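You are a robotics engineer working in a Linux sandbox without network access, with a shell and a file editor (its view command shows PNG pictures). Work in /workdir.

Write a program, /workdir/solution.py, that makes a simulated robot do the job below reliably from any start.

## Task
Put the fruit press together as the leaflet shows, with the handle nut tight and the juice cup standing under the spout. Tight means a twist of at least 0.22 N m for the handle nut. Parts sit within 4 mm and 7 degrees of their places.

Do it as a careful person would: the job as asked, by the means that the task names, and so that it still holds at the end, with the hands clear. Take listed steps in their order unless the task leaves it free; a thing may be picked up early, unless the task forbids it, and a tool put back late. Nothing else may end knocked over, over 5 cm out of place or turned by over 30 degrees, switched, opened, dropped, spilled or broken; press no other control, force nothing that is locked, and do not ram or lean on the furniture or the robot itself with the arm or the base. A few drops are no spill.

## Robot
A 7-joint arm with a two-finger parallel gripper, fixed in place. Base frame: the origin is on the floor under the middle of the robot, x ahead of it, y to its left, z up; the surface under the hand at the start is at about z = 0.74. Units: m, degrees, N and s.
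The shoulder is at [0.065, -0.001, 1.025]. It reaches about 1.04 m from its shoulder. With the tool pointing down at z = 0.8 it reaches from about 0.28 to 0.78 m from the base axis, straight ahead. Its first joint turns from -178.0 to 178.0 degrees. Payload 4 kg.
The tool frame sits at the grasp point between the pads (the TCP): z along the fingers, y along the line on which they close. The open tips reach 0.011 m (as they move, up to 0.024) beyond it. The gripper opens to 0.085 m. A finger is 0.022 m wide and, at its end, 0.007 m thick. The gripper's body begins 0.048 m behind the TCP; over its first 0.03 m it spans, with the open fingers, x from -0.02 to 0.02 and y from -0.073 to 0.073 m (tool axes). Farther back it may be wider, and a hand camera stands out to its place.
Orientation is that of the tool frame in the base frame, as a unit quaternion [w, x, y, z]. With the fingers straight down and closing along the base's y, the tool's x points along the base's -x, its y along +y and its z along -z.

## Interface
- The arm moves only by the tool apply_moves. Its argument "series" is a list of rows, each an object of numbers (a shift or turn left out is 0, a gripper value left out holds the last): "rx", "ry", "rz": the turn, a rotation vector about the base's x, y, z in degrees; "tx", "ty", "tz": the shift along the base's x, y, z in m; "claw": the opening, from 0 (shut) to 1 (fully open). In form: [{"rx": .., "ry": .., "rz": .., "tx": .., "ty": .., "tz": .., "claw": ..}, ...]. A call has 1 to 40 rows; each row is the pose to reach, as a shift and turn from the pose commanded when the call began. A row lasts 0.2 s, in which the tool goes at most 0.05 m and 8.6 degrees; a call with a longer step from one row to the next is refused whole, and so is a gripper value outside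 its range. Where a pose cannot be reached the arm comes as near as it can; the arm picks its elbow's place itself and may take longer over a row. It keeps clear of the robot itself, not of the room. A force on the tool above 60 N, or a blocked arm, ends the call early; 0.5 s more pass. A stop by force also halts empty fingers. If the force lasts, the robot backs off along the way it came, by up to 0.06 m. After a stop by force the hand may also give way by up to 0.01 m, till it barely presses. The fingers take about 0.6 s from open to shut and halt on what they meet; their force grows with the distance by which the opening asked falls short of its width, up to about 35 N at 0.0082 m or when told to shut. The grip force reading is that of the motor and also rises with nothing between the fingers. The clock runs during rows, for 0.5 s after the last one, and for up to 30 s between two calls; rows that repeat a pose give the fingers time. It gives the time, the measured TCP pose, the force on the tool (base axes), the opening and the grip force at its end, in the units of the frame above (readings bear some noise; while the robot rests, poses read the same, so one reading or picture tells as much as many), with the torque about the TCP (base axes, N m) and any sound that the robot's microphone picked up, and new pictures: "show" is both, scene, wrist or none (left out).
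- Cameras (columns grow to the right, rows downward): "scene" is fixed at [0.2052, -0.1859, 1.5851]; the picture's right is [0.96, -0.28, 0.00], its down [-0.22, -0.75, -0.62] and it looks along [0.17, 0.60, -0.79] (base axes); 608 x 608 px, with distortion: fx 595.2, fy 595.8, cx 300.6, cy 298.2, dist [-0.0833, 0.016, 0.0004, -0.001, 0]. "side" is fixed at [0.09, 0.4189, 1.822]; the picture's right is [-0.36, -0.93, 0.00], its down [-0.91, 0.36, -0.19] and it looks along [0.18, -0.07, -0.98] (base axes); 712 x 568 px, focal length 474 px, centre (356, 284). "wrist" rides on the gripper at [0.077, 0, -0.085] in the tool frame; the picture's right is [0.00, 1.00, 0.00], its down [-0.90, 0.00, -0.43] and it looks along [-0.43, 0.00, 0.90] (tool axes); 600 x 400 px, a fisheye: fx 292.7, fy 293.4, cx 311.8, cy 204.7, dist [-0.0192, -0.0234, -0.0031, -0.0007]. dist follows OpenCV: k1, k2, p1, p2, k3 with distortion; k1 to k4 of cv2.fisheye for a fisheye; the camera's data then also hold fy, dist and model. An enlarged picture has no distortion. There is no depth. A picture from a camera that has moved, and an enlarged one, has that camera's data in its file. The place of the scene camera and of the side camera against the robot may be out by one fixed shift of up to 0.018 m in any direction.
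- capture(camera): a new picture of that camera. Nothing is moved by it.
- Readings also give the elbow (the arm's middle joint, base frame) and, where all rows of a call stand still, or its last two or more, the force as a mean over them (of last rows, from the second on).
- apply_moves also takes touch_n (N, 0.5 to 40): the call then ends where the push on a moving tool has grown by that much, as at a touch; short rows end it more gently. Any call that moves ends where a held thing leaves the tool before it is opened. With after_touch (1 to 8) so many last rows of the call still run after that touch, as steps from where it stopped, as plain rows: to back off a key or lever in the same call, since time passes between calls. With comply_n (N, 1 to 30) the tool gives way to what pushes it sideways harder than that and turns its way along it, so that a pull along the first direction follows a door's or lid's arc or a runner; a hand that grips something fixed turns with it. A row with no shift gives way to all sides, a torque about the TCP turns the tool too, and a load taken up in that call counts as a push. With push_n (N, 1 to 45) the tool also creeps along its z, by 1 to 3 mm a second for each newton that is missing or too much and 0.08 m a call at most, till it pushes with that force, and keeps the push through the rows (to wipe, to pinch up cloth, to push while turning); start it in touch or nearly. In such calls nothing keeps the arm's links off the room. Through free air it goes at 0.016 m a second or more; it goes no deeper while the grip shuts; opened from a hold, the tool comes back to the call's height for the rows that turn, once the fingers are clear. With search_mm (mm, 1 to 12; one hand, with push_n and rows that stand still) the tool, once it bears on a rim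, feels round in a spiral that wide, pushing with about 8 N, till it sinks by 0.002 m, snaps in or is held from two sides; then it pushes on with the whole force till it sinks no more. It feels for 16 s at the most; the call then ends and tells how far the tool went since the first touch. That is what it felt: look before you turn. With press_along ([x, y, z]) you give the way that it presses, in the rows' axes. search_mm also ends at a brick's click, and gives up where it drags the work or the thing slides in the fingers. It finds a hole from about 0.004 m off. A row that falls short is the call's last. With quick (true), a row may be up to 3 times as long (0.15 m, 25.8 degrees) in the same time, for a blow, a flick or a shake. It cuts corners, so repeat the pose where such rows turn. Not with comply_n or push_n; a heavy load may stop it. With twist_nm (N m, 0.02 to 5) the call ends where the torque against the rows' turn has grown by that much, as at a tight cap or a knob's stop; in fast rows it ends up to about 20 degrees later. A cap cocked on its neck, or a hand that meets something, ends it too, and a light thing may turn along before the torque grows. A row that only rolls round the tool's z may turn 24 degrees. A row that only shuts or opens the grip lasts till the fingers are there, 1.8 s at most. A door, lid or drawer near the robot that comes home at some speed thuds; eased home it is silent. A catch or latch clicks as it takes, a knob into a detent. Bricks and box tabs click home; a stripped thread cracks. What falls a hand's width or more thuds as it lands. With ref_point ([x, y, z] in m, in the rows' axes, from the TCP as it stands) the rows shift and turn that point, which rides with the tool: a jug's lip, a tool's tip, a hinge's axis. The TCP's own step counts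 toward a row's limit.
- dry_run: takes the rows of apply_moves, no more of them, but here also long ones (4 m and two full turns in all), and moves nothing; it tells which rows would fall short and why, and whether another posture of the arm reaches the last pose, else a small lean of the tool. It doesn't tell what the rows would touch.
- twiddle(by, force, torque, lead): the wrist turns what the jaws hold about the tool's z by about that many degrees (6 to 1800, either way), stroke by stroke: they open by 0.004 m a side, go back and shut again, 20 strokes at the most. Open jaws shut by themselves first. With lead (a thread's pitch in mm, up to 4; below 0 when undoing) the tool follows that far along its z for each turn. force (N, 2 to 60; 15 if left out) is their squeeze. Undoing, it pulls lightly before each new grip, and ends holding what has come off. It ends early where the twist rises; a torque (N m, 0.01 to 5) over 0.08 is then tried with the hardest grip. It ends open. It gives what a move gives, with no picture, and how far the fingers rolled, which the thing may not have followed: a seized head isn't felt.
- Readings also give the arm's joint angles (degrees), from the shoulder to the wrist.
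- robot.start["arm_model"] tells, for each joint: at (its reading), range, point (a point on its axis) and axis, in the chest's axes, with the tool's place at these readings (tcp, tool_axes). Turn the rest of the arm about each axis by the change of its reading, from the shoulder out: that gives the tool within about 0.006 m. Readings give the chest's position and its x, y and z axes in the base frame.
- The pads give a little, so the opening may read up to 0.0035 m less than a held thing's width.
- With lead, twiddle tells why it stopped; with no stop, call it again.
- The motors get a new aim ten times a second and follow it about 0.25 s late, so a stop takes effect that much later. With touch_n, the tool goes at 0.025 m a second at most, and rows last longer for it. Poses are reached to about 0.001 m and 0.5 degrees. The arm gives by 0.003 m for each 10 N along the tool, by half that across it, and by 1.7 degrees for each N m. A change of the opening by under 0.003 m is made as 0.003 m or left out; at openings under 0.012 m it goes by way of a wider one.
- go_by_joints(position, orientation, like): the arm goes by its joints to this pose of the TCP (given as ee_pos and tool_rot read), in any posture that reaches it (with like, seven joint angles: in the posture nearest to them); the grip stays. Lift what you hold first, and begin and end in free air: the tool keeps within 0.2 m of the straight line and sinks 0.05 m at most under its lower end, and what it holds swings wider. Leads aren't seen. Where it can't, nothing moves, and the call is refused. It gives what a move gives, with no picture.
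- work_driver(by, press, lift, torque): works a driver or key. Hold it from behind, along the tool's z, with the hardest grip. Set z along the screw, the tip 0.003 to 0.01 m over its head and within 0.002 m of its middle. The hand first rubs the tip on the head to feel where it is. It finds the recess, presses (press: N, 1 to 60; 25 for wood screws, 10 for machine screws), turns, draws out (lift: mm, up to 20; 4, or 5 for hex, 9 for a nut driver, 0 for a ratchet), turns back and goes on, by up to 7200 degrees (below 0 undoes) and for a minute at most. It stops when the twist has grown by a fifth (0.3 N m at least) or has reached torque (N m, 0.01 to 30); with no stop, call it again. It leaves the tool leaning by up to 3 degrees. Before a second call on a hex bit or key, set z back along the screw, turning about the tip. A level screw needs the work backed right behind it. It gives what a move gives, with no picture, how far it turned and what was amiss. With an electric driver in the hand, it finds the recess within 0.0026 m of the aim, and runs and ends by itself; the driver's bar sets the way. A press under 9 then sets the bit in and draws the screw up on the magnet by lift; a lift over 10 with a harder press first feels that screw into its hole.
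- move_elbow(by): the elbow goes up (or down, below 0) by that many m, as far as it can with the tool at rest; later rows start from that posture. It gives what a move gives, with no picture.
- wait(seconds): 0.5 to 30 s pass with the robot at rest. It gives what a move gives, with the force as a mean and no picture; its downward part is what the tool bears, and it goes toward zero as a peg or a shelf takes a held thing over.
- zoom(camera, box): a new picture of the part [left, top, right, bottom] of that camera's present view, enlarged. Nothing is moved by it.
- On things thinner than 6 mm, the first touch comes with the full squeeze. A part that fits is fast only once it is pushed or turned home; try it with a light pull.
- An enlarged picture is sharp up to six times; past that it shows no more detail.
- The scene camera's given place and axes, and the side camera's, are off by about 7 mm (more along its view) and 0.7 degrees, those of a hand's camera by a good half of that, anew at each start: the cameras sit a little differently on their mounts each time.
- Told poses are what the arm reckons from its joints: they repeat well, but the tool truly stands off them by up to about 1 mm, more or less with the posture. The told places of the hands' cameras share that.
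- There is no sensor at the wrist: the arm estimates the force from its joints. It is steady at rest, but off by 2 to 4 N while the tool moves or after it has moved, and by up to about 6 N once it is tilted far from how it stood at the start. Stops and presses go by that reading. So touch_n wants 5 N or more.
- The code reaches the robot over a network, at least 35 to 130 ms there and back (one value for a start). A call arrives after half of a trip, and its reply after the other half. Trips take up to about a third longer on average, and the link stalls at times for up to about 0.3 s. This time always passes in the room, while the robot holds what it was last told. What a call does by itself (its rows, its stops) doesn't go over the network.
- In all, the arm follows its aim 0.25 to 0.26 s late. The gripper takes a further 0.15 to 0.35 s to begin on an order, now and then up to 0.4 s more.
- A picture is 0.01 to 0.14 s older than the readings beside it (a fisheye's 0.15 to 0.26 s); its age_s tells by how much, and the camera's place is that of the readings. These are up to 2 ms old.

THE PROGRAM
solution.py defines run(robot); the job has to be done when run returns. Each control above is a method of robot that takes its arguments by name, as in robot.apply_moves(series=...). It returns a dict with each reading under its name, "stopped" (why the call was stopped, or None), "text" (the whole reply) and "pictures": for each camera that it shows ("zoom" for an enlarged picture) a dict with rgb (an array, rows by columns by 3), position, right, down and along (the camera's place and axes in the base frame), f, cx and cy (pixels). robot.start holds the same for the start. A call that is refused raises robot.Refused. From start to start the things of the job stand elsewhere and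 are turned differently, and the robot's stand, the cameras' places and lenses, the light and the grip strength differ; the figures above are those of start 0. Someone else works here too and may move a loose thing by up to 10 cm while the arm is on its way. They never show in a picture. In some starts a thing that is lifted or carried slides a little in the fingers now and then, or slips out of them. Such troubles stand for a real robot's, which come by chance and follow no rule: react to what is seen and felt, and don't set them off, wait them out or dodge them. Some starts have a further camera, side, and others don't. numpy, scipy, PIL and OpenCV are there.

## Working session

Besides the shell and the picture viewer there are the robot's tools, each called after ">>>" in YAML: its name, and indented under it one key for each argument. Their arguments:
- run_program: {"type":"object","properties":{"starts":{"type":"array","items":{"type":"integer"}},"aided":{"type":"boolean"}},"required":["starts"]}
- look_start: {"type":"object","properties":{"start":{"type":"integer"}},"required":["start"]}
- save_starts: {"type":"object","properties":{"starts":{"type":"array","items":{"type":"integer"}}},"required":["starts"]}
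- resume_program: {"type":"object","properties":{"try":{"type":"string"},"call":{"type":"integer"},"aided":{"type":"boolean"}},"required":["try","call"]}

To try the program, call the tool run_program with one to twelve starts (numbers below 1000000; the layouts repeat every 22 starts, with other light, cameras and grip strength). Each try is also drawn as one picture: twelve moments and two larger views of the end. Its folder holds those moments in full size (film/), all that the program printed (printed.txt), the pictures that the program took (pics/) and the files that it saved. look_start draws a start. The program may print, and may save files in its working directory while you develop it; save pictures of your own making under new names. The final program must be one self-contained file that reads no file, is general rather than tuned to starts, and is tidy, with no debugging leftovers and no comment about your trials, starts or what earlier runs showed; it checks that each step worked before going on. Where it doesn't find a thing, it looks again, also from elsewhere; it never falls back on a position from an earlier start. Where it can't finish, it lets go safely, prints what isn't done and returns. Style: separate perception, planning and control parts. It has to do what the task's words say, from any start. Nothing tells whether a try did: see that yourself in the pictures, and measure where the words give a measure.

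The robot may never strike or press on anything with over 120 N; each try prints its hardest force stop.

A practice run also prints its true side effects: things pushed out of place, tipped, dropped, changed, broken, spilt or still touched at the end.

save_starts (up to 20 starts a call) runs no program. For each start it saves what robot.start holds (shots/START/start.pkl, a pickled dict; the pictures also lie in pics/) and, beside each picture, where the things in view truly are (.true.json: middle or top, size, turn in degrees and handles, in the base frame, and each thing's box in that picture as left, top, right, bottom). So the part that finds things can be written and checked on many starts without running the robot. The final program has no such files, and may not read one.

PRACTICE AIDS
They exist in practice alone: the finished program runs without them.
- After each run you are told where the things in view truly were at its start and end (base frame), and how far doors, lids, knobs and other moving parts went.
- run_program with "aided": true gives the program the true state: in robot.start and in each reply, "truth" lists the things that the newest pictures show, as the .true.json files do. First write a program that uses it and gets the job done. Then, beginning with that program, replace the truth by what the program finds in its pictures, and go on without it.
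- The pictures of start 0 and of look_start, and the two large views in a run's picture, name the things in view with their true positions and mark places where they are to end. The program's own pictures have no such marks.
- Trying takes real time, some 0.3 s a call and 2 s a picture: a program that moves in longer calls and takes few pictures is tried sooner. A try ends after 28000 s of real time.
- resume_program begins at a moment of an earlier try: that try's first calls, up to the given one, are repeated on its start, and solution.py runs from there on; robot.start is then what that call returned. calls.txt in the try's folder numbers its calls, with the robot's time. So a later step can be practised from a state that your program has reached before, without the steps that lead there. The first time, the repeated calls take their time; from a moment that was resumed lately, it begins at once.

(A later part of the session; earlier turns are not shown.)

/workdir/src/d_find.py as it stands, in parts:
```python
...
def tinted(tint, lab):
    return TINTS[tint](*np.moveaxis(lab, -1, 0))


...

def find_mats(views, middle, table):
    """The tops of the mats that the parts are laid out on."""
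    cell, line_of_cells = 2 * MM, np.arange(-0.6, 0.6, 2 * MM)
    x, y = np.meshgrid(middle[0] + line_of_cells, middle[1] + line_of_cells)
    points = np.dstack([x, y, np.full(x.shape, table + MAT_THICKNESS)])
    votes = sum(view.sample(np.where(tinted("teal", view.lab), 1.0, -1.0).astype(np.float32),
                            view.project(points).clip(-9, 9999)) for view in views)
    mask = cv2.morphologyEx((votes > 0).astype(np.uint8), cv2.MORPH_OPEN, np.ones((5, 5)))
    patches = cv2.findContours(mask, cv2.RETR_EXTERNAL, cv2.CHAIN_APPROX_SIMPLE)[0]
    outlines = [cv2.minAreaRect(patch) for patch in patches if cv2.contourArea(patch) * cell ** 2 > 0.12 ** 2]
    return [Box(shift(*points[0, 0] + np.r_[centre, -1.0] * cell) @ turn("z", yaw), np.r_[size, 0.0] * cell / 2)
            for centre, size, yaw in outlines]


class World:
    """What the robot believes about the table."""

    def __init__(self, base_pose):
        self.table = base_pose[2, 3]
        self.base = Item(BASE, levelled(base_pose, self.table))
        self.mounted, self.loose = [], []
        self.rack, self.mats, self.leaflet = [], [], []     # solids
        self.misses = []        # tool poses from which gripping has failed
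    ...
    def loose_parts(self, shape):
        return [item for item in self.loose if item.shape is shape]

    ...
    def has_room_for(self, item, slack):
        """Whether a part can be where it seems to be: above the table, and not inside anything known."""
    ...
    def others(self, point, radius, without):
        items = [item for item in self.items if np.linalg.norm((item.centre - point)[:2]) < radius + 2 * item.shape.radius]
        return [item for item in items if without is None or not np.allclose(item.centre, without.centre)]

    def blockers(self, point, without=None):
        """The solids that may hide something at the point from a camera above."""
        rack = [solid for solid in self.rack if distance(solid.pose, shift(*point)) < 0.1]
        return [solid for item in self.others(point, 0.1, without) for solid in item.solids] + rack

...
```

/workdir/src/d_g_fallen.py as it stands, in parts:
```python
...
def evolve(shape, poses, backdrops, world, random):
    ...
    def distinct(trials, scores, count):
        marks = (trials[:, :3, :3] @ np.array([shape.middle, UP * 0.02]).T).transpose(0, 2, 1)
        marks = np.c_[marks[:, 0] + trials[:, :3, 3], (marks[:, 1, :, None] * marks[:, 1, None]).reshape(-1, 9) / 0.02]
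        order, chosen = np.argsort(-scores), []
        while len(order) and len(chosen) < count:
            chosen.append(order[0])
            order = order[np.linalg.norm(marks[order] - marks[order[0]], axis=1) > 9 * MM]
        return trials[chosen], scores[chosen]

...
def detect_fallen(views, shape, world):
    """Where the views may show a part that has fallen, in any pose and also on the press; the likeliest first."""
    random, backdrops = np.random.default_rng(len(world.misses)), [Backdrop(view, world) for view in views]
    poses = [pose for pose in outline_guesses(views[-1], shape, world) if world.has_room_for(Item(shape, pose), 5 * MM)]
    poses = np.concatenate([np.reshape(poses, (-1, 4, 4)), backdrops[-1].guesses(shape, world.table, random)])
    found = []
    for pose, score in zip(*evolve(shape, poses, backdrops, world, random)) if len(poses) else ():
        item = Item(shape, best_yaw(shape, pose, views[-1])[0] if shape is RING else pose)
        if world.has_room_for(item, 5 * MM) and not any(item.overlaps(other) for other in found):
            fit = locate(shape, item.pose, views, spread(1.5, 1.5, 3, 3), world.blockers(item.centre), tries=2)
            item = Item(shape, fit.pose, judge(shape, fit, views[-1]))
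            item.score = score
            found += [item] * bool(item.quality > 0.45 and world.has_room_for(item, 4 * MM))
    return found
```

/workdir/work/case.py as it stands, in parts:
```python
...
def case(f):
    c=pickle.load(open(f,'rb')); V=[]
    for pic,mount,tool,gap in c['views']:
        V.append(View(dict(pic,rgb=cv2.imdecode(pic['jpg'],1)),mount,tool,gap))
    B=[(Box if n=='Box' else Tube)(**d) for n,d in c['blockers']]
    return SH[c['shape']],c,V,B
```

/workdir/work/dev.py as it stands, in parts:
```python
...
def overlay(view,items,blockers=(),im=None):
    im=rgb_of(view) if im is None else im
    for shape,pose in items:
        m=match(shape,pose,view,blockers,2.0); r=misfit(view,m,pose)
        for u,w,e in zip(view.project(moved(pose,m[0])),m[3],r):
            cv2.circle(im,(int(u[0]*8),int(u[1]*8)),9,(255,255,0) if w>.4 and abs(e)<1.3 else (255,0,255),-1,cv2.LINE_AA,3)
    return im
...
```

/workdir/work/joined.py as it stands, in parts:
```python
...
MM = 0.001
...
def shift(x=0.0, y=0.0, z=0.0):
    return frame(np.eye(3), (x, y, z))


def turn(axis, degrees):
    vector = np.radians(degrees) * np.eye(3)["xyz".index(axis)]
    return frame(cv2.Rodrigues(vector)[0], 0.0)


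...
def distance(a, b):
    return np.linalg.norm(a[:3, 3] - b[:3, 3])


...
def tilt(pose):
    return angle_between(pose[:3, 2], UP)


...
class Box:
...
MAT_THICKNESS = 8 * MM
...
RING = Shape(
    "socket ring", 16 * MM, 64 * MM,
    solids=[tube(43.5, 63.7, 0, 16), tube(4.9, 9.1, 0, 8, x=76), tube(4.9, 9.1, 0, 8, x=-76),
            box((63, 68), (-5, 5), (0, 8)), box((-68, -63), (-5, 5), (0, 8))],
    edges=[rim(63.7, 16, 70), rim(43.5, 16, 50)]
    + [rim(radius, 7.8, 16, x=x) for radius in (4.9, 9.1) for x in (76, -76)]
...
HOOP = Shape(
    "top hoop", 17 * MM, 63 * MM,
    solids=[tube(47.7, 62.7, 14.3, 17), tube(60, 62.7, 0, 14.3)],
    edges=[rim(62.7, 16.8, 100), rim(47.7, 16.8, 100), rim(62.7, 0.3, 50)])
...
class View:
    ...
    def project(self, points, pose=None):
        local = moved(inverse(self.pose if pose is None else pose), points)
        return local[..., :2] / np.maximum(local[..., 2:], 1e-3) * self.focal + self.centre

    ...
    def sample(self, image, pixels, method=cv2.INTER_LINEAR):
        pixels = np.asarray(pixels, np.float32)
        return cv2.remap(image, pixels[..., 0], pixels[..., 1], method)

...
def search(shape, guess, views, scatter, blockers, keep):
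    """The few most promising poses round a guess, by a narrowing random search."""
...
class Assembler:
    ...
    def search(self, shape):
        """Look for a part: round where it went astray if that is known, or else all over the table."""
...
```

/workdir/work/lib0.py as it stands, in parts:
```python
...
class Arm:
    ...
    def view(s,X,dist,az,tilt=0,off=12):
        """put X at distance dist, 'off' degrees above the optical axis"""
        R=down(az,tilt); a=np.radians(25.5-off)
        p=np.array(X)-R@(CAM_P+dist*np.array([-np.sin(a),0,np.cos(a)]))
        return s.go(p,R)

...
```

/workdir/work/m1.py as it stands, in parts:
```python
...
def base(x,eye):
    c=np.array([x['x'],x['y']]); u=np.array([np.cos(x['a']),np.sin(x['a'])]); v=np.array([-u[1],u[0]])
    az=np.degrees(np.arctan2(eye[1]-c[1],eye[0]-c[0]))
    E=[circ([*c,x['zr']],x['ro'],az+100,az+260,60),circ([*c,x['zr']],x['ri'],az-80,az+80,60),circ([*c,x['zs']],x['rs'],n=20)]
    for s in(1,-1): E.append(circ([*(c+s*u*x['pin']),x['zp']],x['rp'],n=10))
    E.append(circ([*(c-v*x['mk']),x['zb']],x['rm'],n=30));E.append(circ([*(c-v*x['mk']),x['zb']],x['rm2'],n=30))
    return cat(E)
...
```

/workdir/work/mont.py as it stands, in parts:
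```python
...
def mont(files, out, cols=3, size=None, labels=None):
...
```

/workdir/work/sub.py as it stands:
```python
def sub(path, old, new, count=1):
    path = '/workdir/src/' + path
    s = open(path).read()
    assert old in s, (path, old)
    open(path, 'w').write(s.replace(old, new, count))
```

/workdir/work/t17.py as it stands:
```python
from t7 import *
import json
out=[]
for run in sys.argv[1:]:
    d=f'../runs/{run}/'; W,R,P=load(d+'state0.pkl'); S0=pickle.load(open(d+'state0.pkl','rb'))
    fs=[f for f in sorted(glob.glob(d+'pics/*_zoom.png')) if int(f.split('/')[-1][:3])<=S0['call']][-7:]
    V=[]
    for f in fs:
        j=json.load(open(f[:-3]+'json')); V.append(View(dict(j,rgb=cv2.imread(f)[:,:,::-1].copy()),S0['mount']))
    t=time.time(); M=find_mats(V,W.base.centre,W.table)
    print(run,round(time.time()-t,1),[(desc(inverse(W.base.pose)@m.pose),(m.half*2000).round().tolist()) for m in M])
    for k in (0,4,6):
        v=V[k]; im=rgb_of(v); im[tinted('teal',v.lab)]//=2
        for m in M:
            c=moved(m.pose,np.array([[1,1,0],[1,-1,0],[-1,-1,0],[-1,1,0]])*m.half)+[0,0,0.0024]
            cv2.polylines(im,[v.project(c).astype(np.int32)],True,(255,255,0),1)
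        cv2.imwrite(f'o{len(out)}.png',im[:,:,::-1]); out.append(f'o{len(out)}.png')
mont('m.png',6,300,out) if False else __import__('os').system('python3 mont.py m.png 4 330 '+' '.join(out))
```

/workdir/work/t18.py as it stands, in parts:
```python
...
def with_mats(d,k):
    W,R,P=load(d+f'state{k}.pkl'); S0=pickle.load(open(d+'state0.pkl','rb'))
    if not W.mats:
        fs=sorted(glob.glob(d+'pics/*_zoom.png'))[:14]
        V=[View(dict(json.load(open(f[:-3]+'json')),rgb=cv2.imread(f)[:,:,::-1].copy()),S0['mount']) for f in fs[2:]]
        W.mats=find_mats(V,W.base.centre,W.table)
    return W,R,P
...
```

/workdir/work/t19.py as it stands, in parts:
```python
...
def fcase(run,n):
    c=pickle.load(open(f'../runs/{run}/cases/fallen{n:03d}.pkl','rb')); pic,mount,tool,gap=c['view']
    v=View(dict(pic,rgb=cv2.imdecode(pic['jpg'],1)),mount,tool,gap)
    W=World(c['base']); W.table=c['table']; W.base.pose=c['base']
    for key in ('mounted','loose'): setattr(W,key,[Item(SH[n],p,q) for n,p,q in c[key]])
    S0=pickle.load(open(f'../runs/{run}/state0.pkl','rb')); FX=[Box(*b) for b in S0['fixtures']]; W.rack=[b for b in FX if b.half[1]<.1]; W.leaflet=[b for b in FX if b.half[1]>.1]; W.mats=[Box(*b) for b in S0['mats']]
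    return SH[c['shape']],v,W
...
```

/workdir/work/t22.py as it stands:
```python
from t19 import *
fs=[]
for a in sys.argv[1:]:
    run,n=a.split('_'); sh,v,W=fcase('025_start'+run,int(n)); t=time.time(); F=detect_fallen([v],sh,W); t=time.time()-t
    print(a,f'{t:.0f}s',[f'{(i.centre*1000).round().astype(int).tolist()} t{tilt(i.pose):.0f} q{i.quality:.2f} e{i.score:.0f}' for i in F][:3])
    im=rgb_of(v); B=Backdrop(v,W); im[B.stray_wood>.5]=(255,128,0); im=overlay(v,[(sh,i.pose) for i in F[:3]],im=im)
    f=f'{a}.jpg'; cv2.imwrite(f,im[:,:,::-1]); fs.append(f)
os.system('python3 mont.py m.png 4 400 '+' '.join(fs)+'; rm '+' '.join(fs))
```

View /workdir/work/m.png

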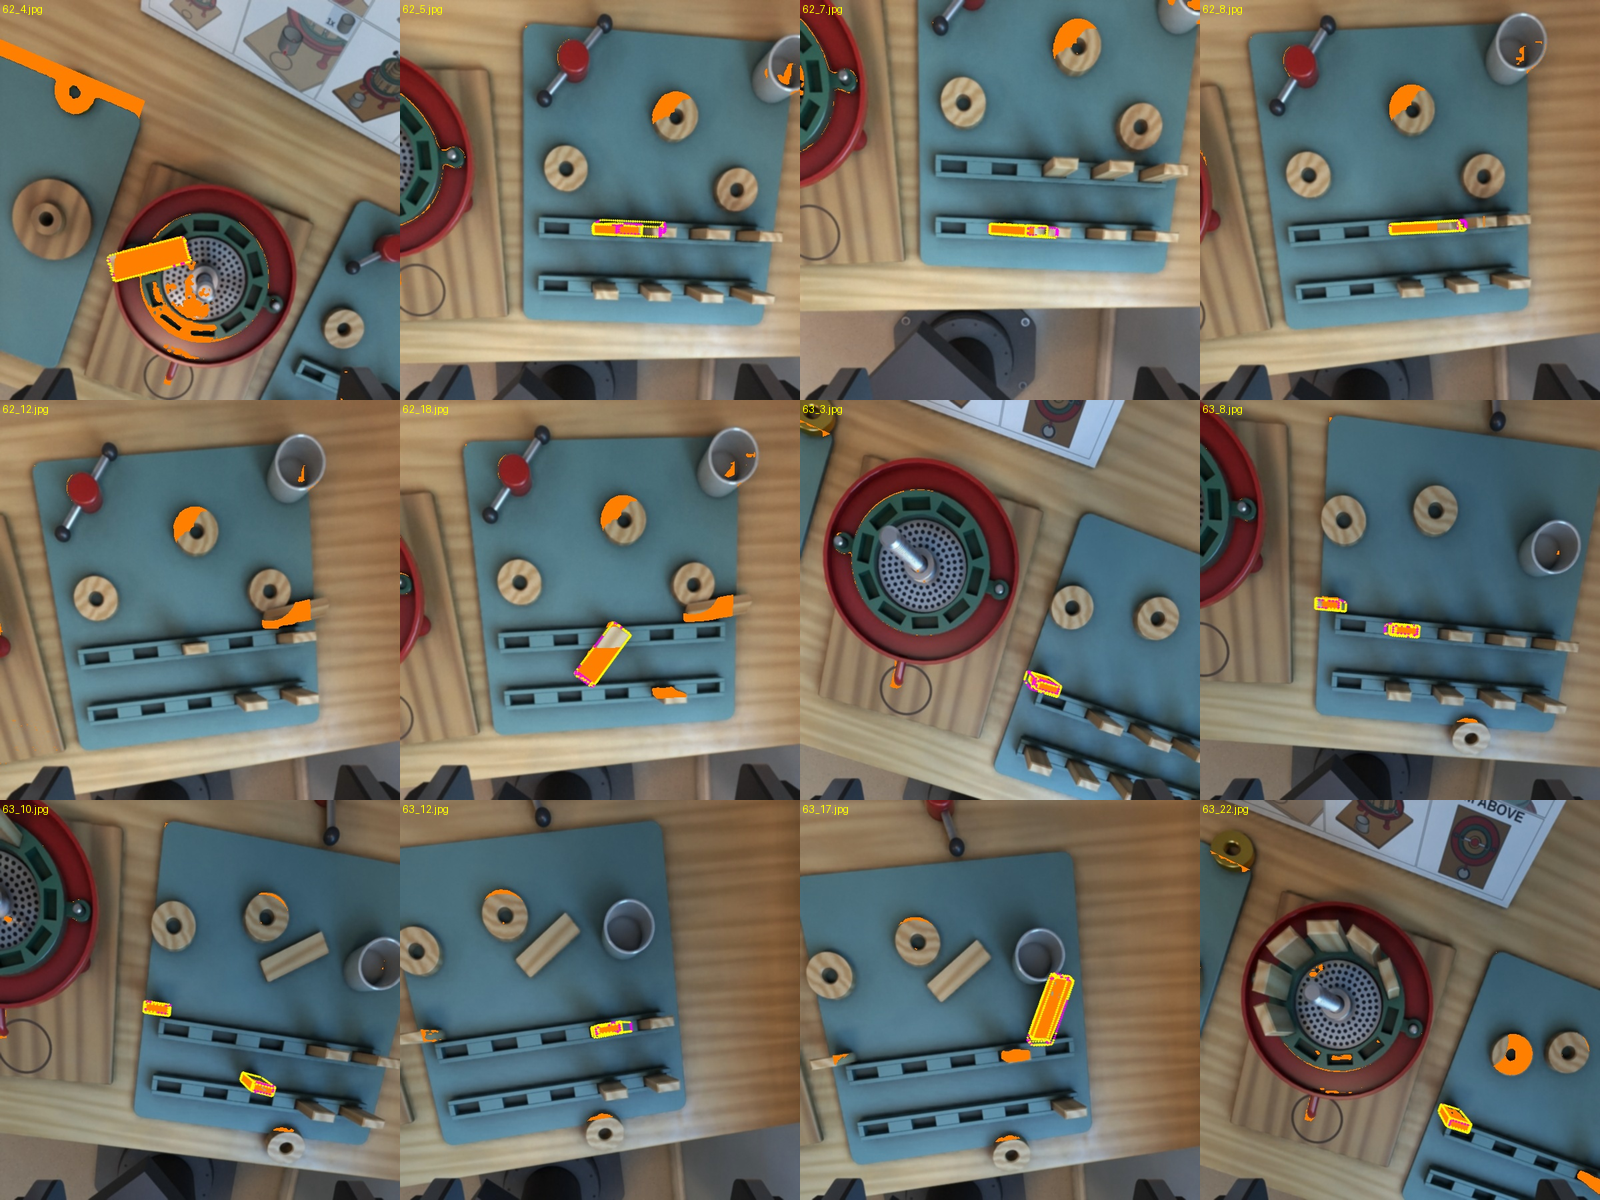

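```bash
cd /workdir; python3 - <<'E'
import sys; sys.path.insert(0,'work')
from sub import sub
sub('d_find.py','''        rack = [solid for solid in self.rack if distance(solid.pose, shift(*point)) < 0.1]
        return [solid for item in self.others(point, 0.1, without) for solid in item.solids] + rack''','''        return [solid for item in self.others(point, 0.1, without) for solid in item.solids]''')
s=open('src/d_find.py').read()
a=s.index('def find_mats('); b=s.index('class World:')
s=s[:a]+'''def find_mats(views, world):
    """The tops of the mats that the parts are laid out on, taken a little low."""
    cell, middle, level = 2 * MM, world.base.centre, world.table + MAT_THICKNESS
    x, y = np.meshgrid(*[np.arange(value - 0.6, value + 0.6, cell) for value in middle[:2]])
    points = np.dstack([x, y, np.full(x.shape, level)])
    votes = sum(view.sample(np.where(tinted("teal", view.lab), 1.0, -1.0).astype(np.float32),
                            view.project(points).clip(-9, 9999)) for view in views)
    count, patches = cv2.connectedComponents(cv2.morphologyEx(np.uint8(votes > 0), cv2.MORPH_OPEN, np.ones((5, 5))))
    for item in world.loose_parts(RING) + world.loose_parts(HOOP):      # their green is too like the mats'
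        patches[np.linalg.norm(points - item.centre, axis=2) < 1.5 * item.shape.radius] = 0
    patches = [np.float32(points[patches == label, :2]) for label in range(1, count)]
    outlines = [cv2.minAreaRect(patch) for patch in patches if len(patch) * cell ** 2 > 0.1 ** 2]
    return [Box(shift(*centre, level - 2 * MM) @ turn("z", yaw), np.r_[size, 0.0] / 2) for centre, size, yaw in outlines]


'''+s[b:]
open('src/d_find.py','w').write(s)
sub('d_g_fallen.py','''        order, chosen = np.argsort(-scores), []
        while len(order) and len(chosen) < count:
            chosen.append(order[0])
            order = order[np.linalg.norm(marks[order] - marks[order[0]], axis=1) > 9 * MM]
''','''        spots = backdrops[-1].view.project(marks[:, :3]) * backdrops[-1].pixel
        order, chosen, crowd = np.argsort(-scores), [], np.zeros(len(trials))
        while len(order) and len(chosen) < count:
            chosen.append(order[0])
            crowd += np.linalg.norm(spots - spots[order[0]], axis=1) < 30 * MM
            order = order[(np.linalg.norm(marks[order] - marks[order[0]], axis=1) > 9 * MM) & (crowd[order] < count / 3)]
''')
sub('d_g_fallen.py','''            found += [item] * bool(item.quality > 0.45 and world.has_room_for(item, 4 * MM))''','''            found += [item] * bool(item.quality > 0.3 and world.has_room_for(item, 4 * MM))''')
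E
cd work; sed -i 's/find_mats(V,W.base.centre,W.table)/find_mats(V,W)/' t17.py t18.py; cat > t23.py <<'E'
from t19 import *
def pairs(run):
    n=0; out=[]; seen=set()
    for l in open(f'../runs/{run}/log.txt'):
        if ' fallen ' in l: n+=1
        g=re.search(r'(v\d+) reconfirm (\w+)',l)
        if g and g[1] not in seen: seen.add(g[1]); out.append((n,g[1],g[2]))
    return out
if __name__=='__main__':
  fs=[]
  for a in sys.argv[1:]:
    run,vn=a.split('_'); run='025_start'+run; n,_,nm=[p for p in pairs(run) if p[1]=='v'+vn][0]
    sh,v,W=fcase(run,n); V=case(f'../runs/{run}/cases/v{vn}_reconfirm_{nm}.pkl')[2]
    if len(V)==1: V=[v]+V
    t=time.time(); F=detect_fallen(V,sh,W); t=time.time()-t
    print(a,f'{t:.0f}s',[f'{(i.centre*1000).round().astype(int).tolist()} t{tilt(i.pose):.0f} q{i.quality:.2f} e{i.score:.0f}' for i in F][:3])
    im=overlay(V[-1],[(sh,i.pose) for i in F[:1]])
    f=f'{a}.jpg'; cv2.imwrite(f,im[:,:,::-1]); fs.append(f)
  os.system('python3 mont.py m.png 4 300 '+' '.join(fs)+'; rm '+' '.join(fs))
E
python3 -c "
from t23 import *
for r in ('025_start62','025_start63'):
    d={}
    for n,v,nm in pairs(r):
        if nm=='stave': d.setdefault(n,v)
    print(d)"; python3 t22.py 62_12 63_12 63_22
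```

```text
{4: 'v032', 5: 'v043', 6: 'v052', 7: 'v067', 8: 'v078', 9: 'v084', 10: 'v091', 11: 'v110', 12: 'v196', 16: 'v207', 18: 'v219', 19: 'v226', 25: 'v239'}
{5: 'v026', 6: 'v029', 8: 'v041', 9: 'v053', 10: 'v064', 11: 'v067', 14: 'v078', 15: 'v080', 20: 'v092', 24: 'v106', 25: 'v108', 32: 'v117', 40: 'v121'}
62_12 4s ['[512, 162, 757] t101 q0.36 e854', '[503, 171, 805] t109 q0.34 e754', '[511, 314, 778] t28 q0.32 e478']
63_12 4s ['[422, 215, 793] t1 q0.74 e399', '[304, 360, 798] t3 q0.53 e306', '[258, 349, 772] t90 q0.45 e237']
63_22 5s ['[385, 399, 777] t32 q0.31 e747', '[302, 359, 780] t1 q0.55 e729', '[300, 366, 808] t1 q0.54 e588']
```

```bash
cd /workdir/work; python3 t23.py 62_032 62_043 62_052 62_067 62_078 62_091 62_196 62_207 62_219 62_226 62_239 63_041 63_053 63_067 63_108 63_121
```

```text
62_032 6s ['[220, 516, 835] t90 q0.62 e1974']
62_043 5s ['[380, 268, 788] t20 q0.83 e801']
62_052 6s ['[380, 268, 788] t20 q0.85 e782']
62_067 8s ['[343, 217, 752] t92 q0.47 e618', '[341, 216, 776] t52 q0.47 e576']
62_078 6s ['[422, 220, 781] t54 q0.71 e723', '[445, 197, 754] t88 q0.42 e275']
62_091 5s ['[423, 220, 783] t53 q0.76 e829']
62_196 6s ['[410, 235, 786] t1 q0.87 e122', '[440, 204, 755] t91 q0.32 e49']
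62_207 6s ['[511, 164, 762] t89 q0.52 e809']
62_219 6s ['[387, 233, 767] t79 q0.50 e1340', '[399, 148, 784] t2 q0.38 e397', '[404, 157, 810] t7 q0.34 e194']
62_226 6s ['[200, 517, 839] t84 q0.42 e1502', '[224, 535, 807] t16 q0.32 e286']
62_239 8s ['[512, 163, 762] t90 q0.67 e1023', '[518, 124, 780] t4 q0.34 e-32']
63_041 5s ['[343, 294, 787] t3 q0.78 e484']
63_053 6s ['[458, 316, 756] t92 q0.79 e2195', '[479, 306, 780] t4 q0.55 e248']
63_067 5s ['[340, 233, 788] t0 q0.83 e741']
63_108 5s ['[301, 361, 788] t0 q0.83 e554']
63_121 6s ['[487, 213, 775] t121 q0.46 e1478', '[422, 216, 787] t0 q0.84 e332']
```

View /workdir/work/m.png

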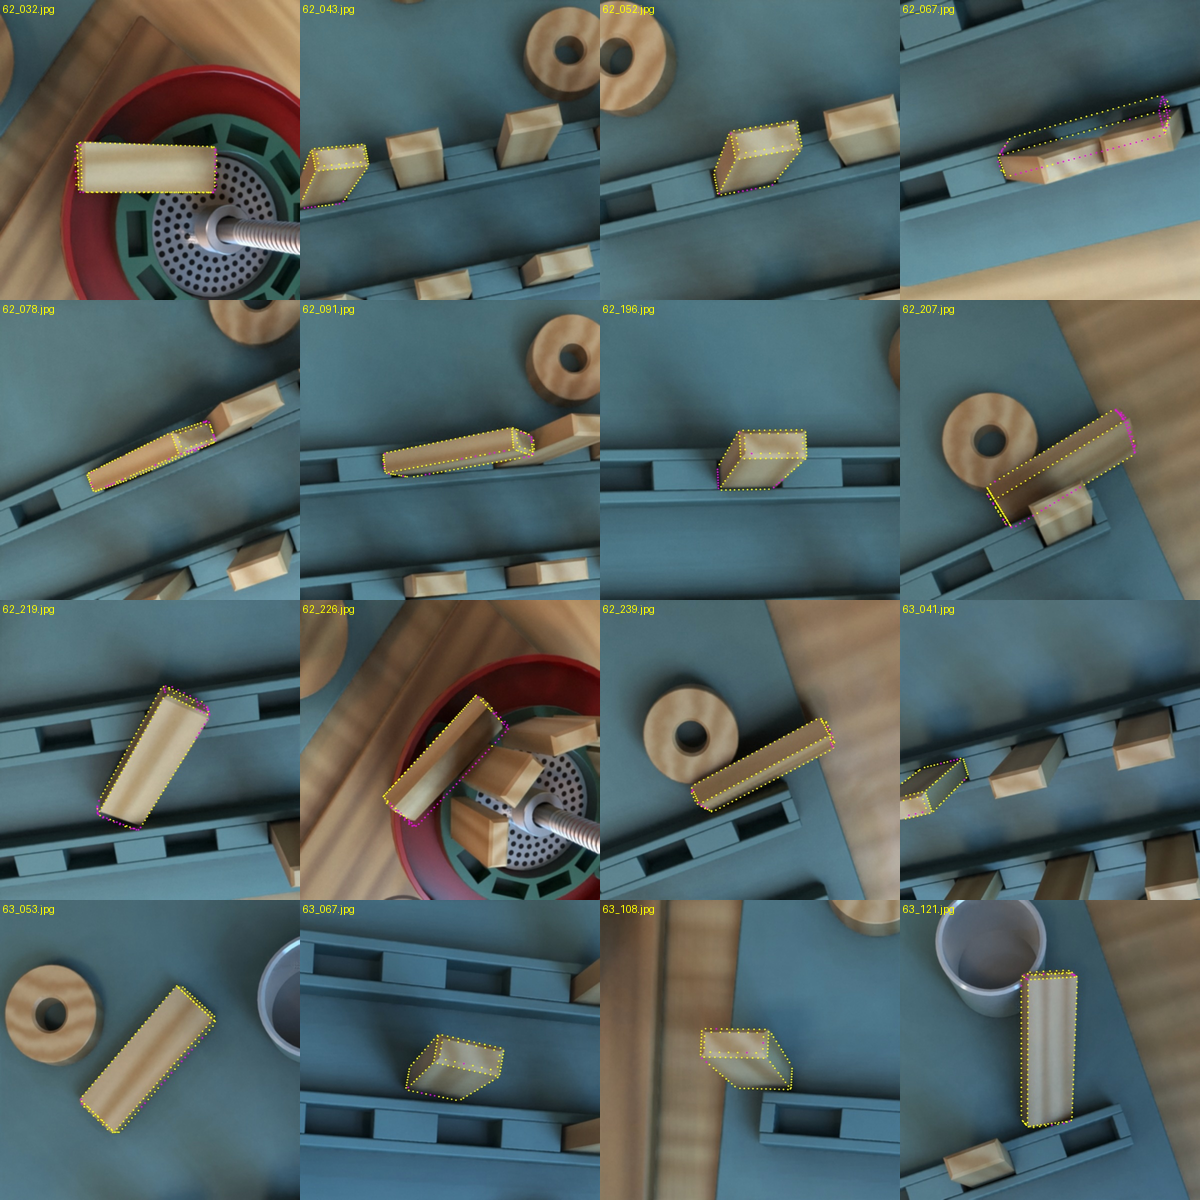

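```bash
cd /workdir; ls; ls src work; wc -l src/*.py; cat build.sh exp.sh
```

```text
__pycache__
build.sh
exp.sh
pics
runs
shots
solution.py
src
src_bak1
src_bak2
src_bak3
src_bak4
start0
work
src:
a_geometry.py
b_models.py
c_vision.py
d_find.py
d_g_fallen.py
e_reach.py
f_plan.py
g_arm.py
h_task.py
z_debug.py

work:
__pycache__
base.pkl
base2.pkl
case.py
det0.pkl
det10.pkl
det14.pkl
det17.pkl
det3.pkl
det7.pkl
dev.py
e1.py
e2.py
e3.py
joined.py
lib0.py
ls_log.py
m.png
m1.png
m1.py
m2.png
m2.py
m3.png
m3.py
m4.py
m5.py
m6.py
m7.py
meas.py
mont.py
o0.png
o1.png
o10.png
o11.png
o2.png
o3.png
o4.png
o5.png
o6.png
o7.png
o8.png
o9.png
show.py
sub.py
t1.py
t10.py
t11.py
t12.py
t13.py
t14.py
t15.py
t16.py
t17.py
t18.py
t19.py
t2.py
t20.py
t21.py
t22.py
t23.py
t3.py
t4.py
t5.py
t6.py
t7.py
t8.py
t9.py
tab.py
w0.pkl
w10.pkl
w14.pkl
w17.pkl
w3.pkl
w7.pkl
x_acc.py
x_drop.py
x_nut1.py
x_nut2.py
x_nut3.py
x_nut4.py
x_nut5.py
x_nut6.py
x_seat.py
x_staves.py
x_survey.py
x_track.py
   272 src/a_geometry.py
   167 src/b_models.py
   303 src/c_vision.py
   257 src/d_find.py
   160 src/d_g_fallen.py
    84 src/e_reach.py
   291 src/f_plan.py
   108 src/g_arm.py
   529 src/h_task.py
   133 src/z_debug.py
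  2304 total
#!/bin/bash
# build.sh [final | resume-state-file]
cd /workdir
if [ "$1" = final ]; then cat src/[a-y]_*.py > solution.py
else cat src/[a-z]_*.py > solution.py
  [ -n "$1" ] && sed -i "s#^RESUME = None#RESUME = '$1'#" solution.py
fi
python3 -m py_compile solution.py && wc -l solution.py
#!/bin/bash
# exp.sh state.pkl experiment.py : dev build whose run() is the experiment
cd /workdir; ./build.sh "$1" >/dev/null; cat "$2" >> solution.py; python3 -m py_compile solution.py && echo ok
```

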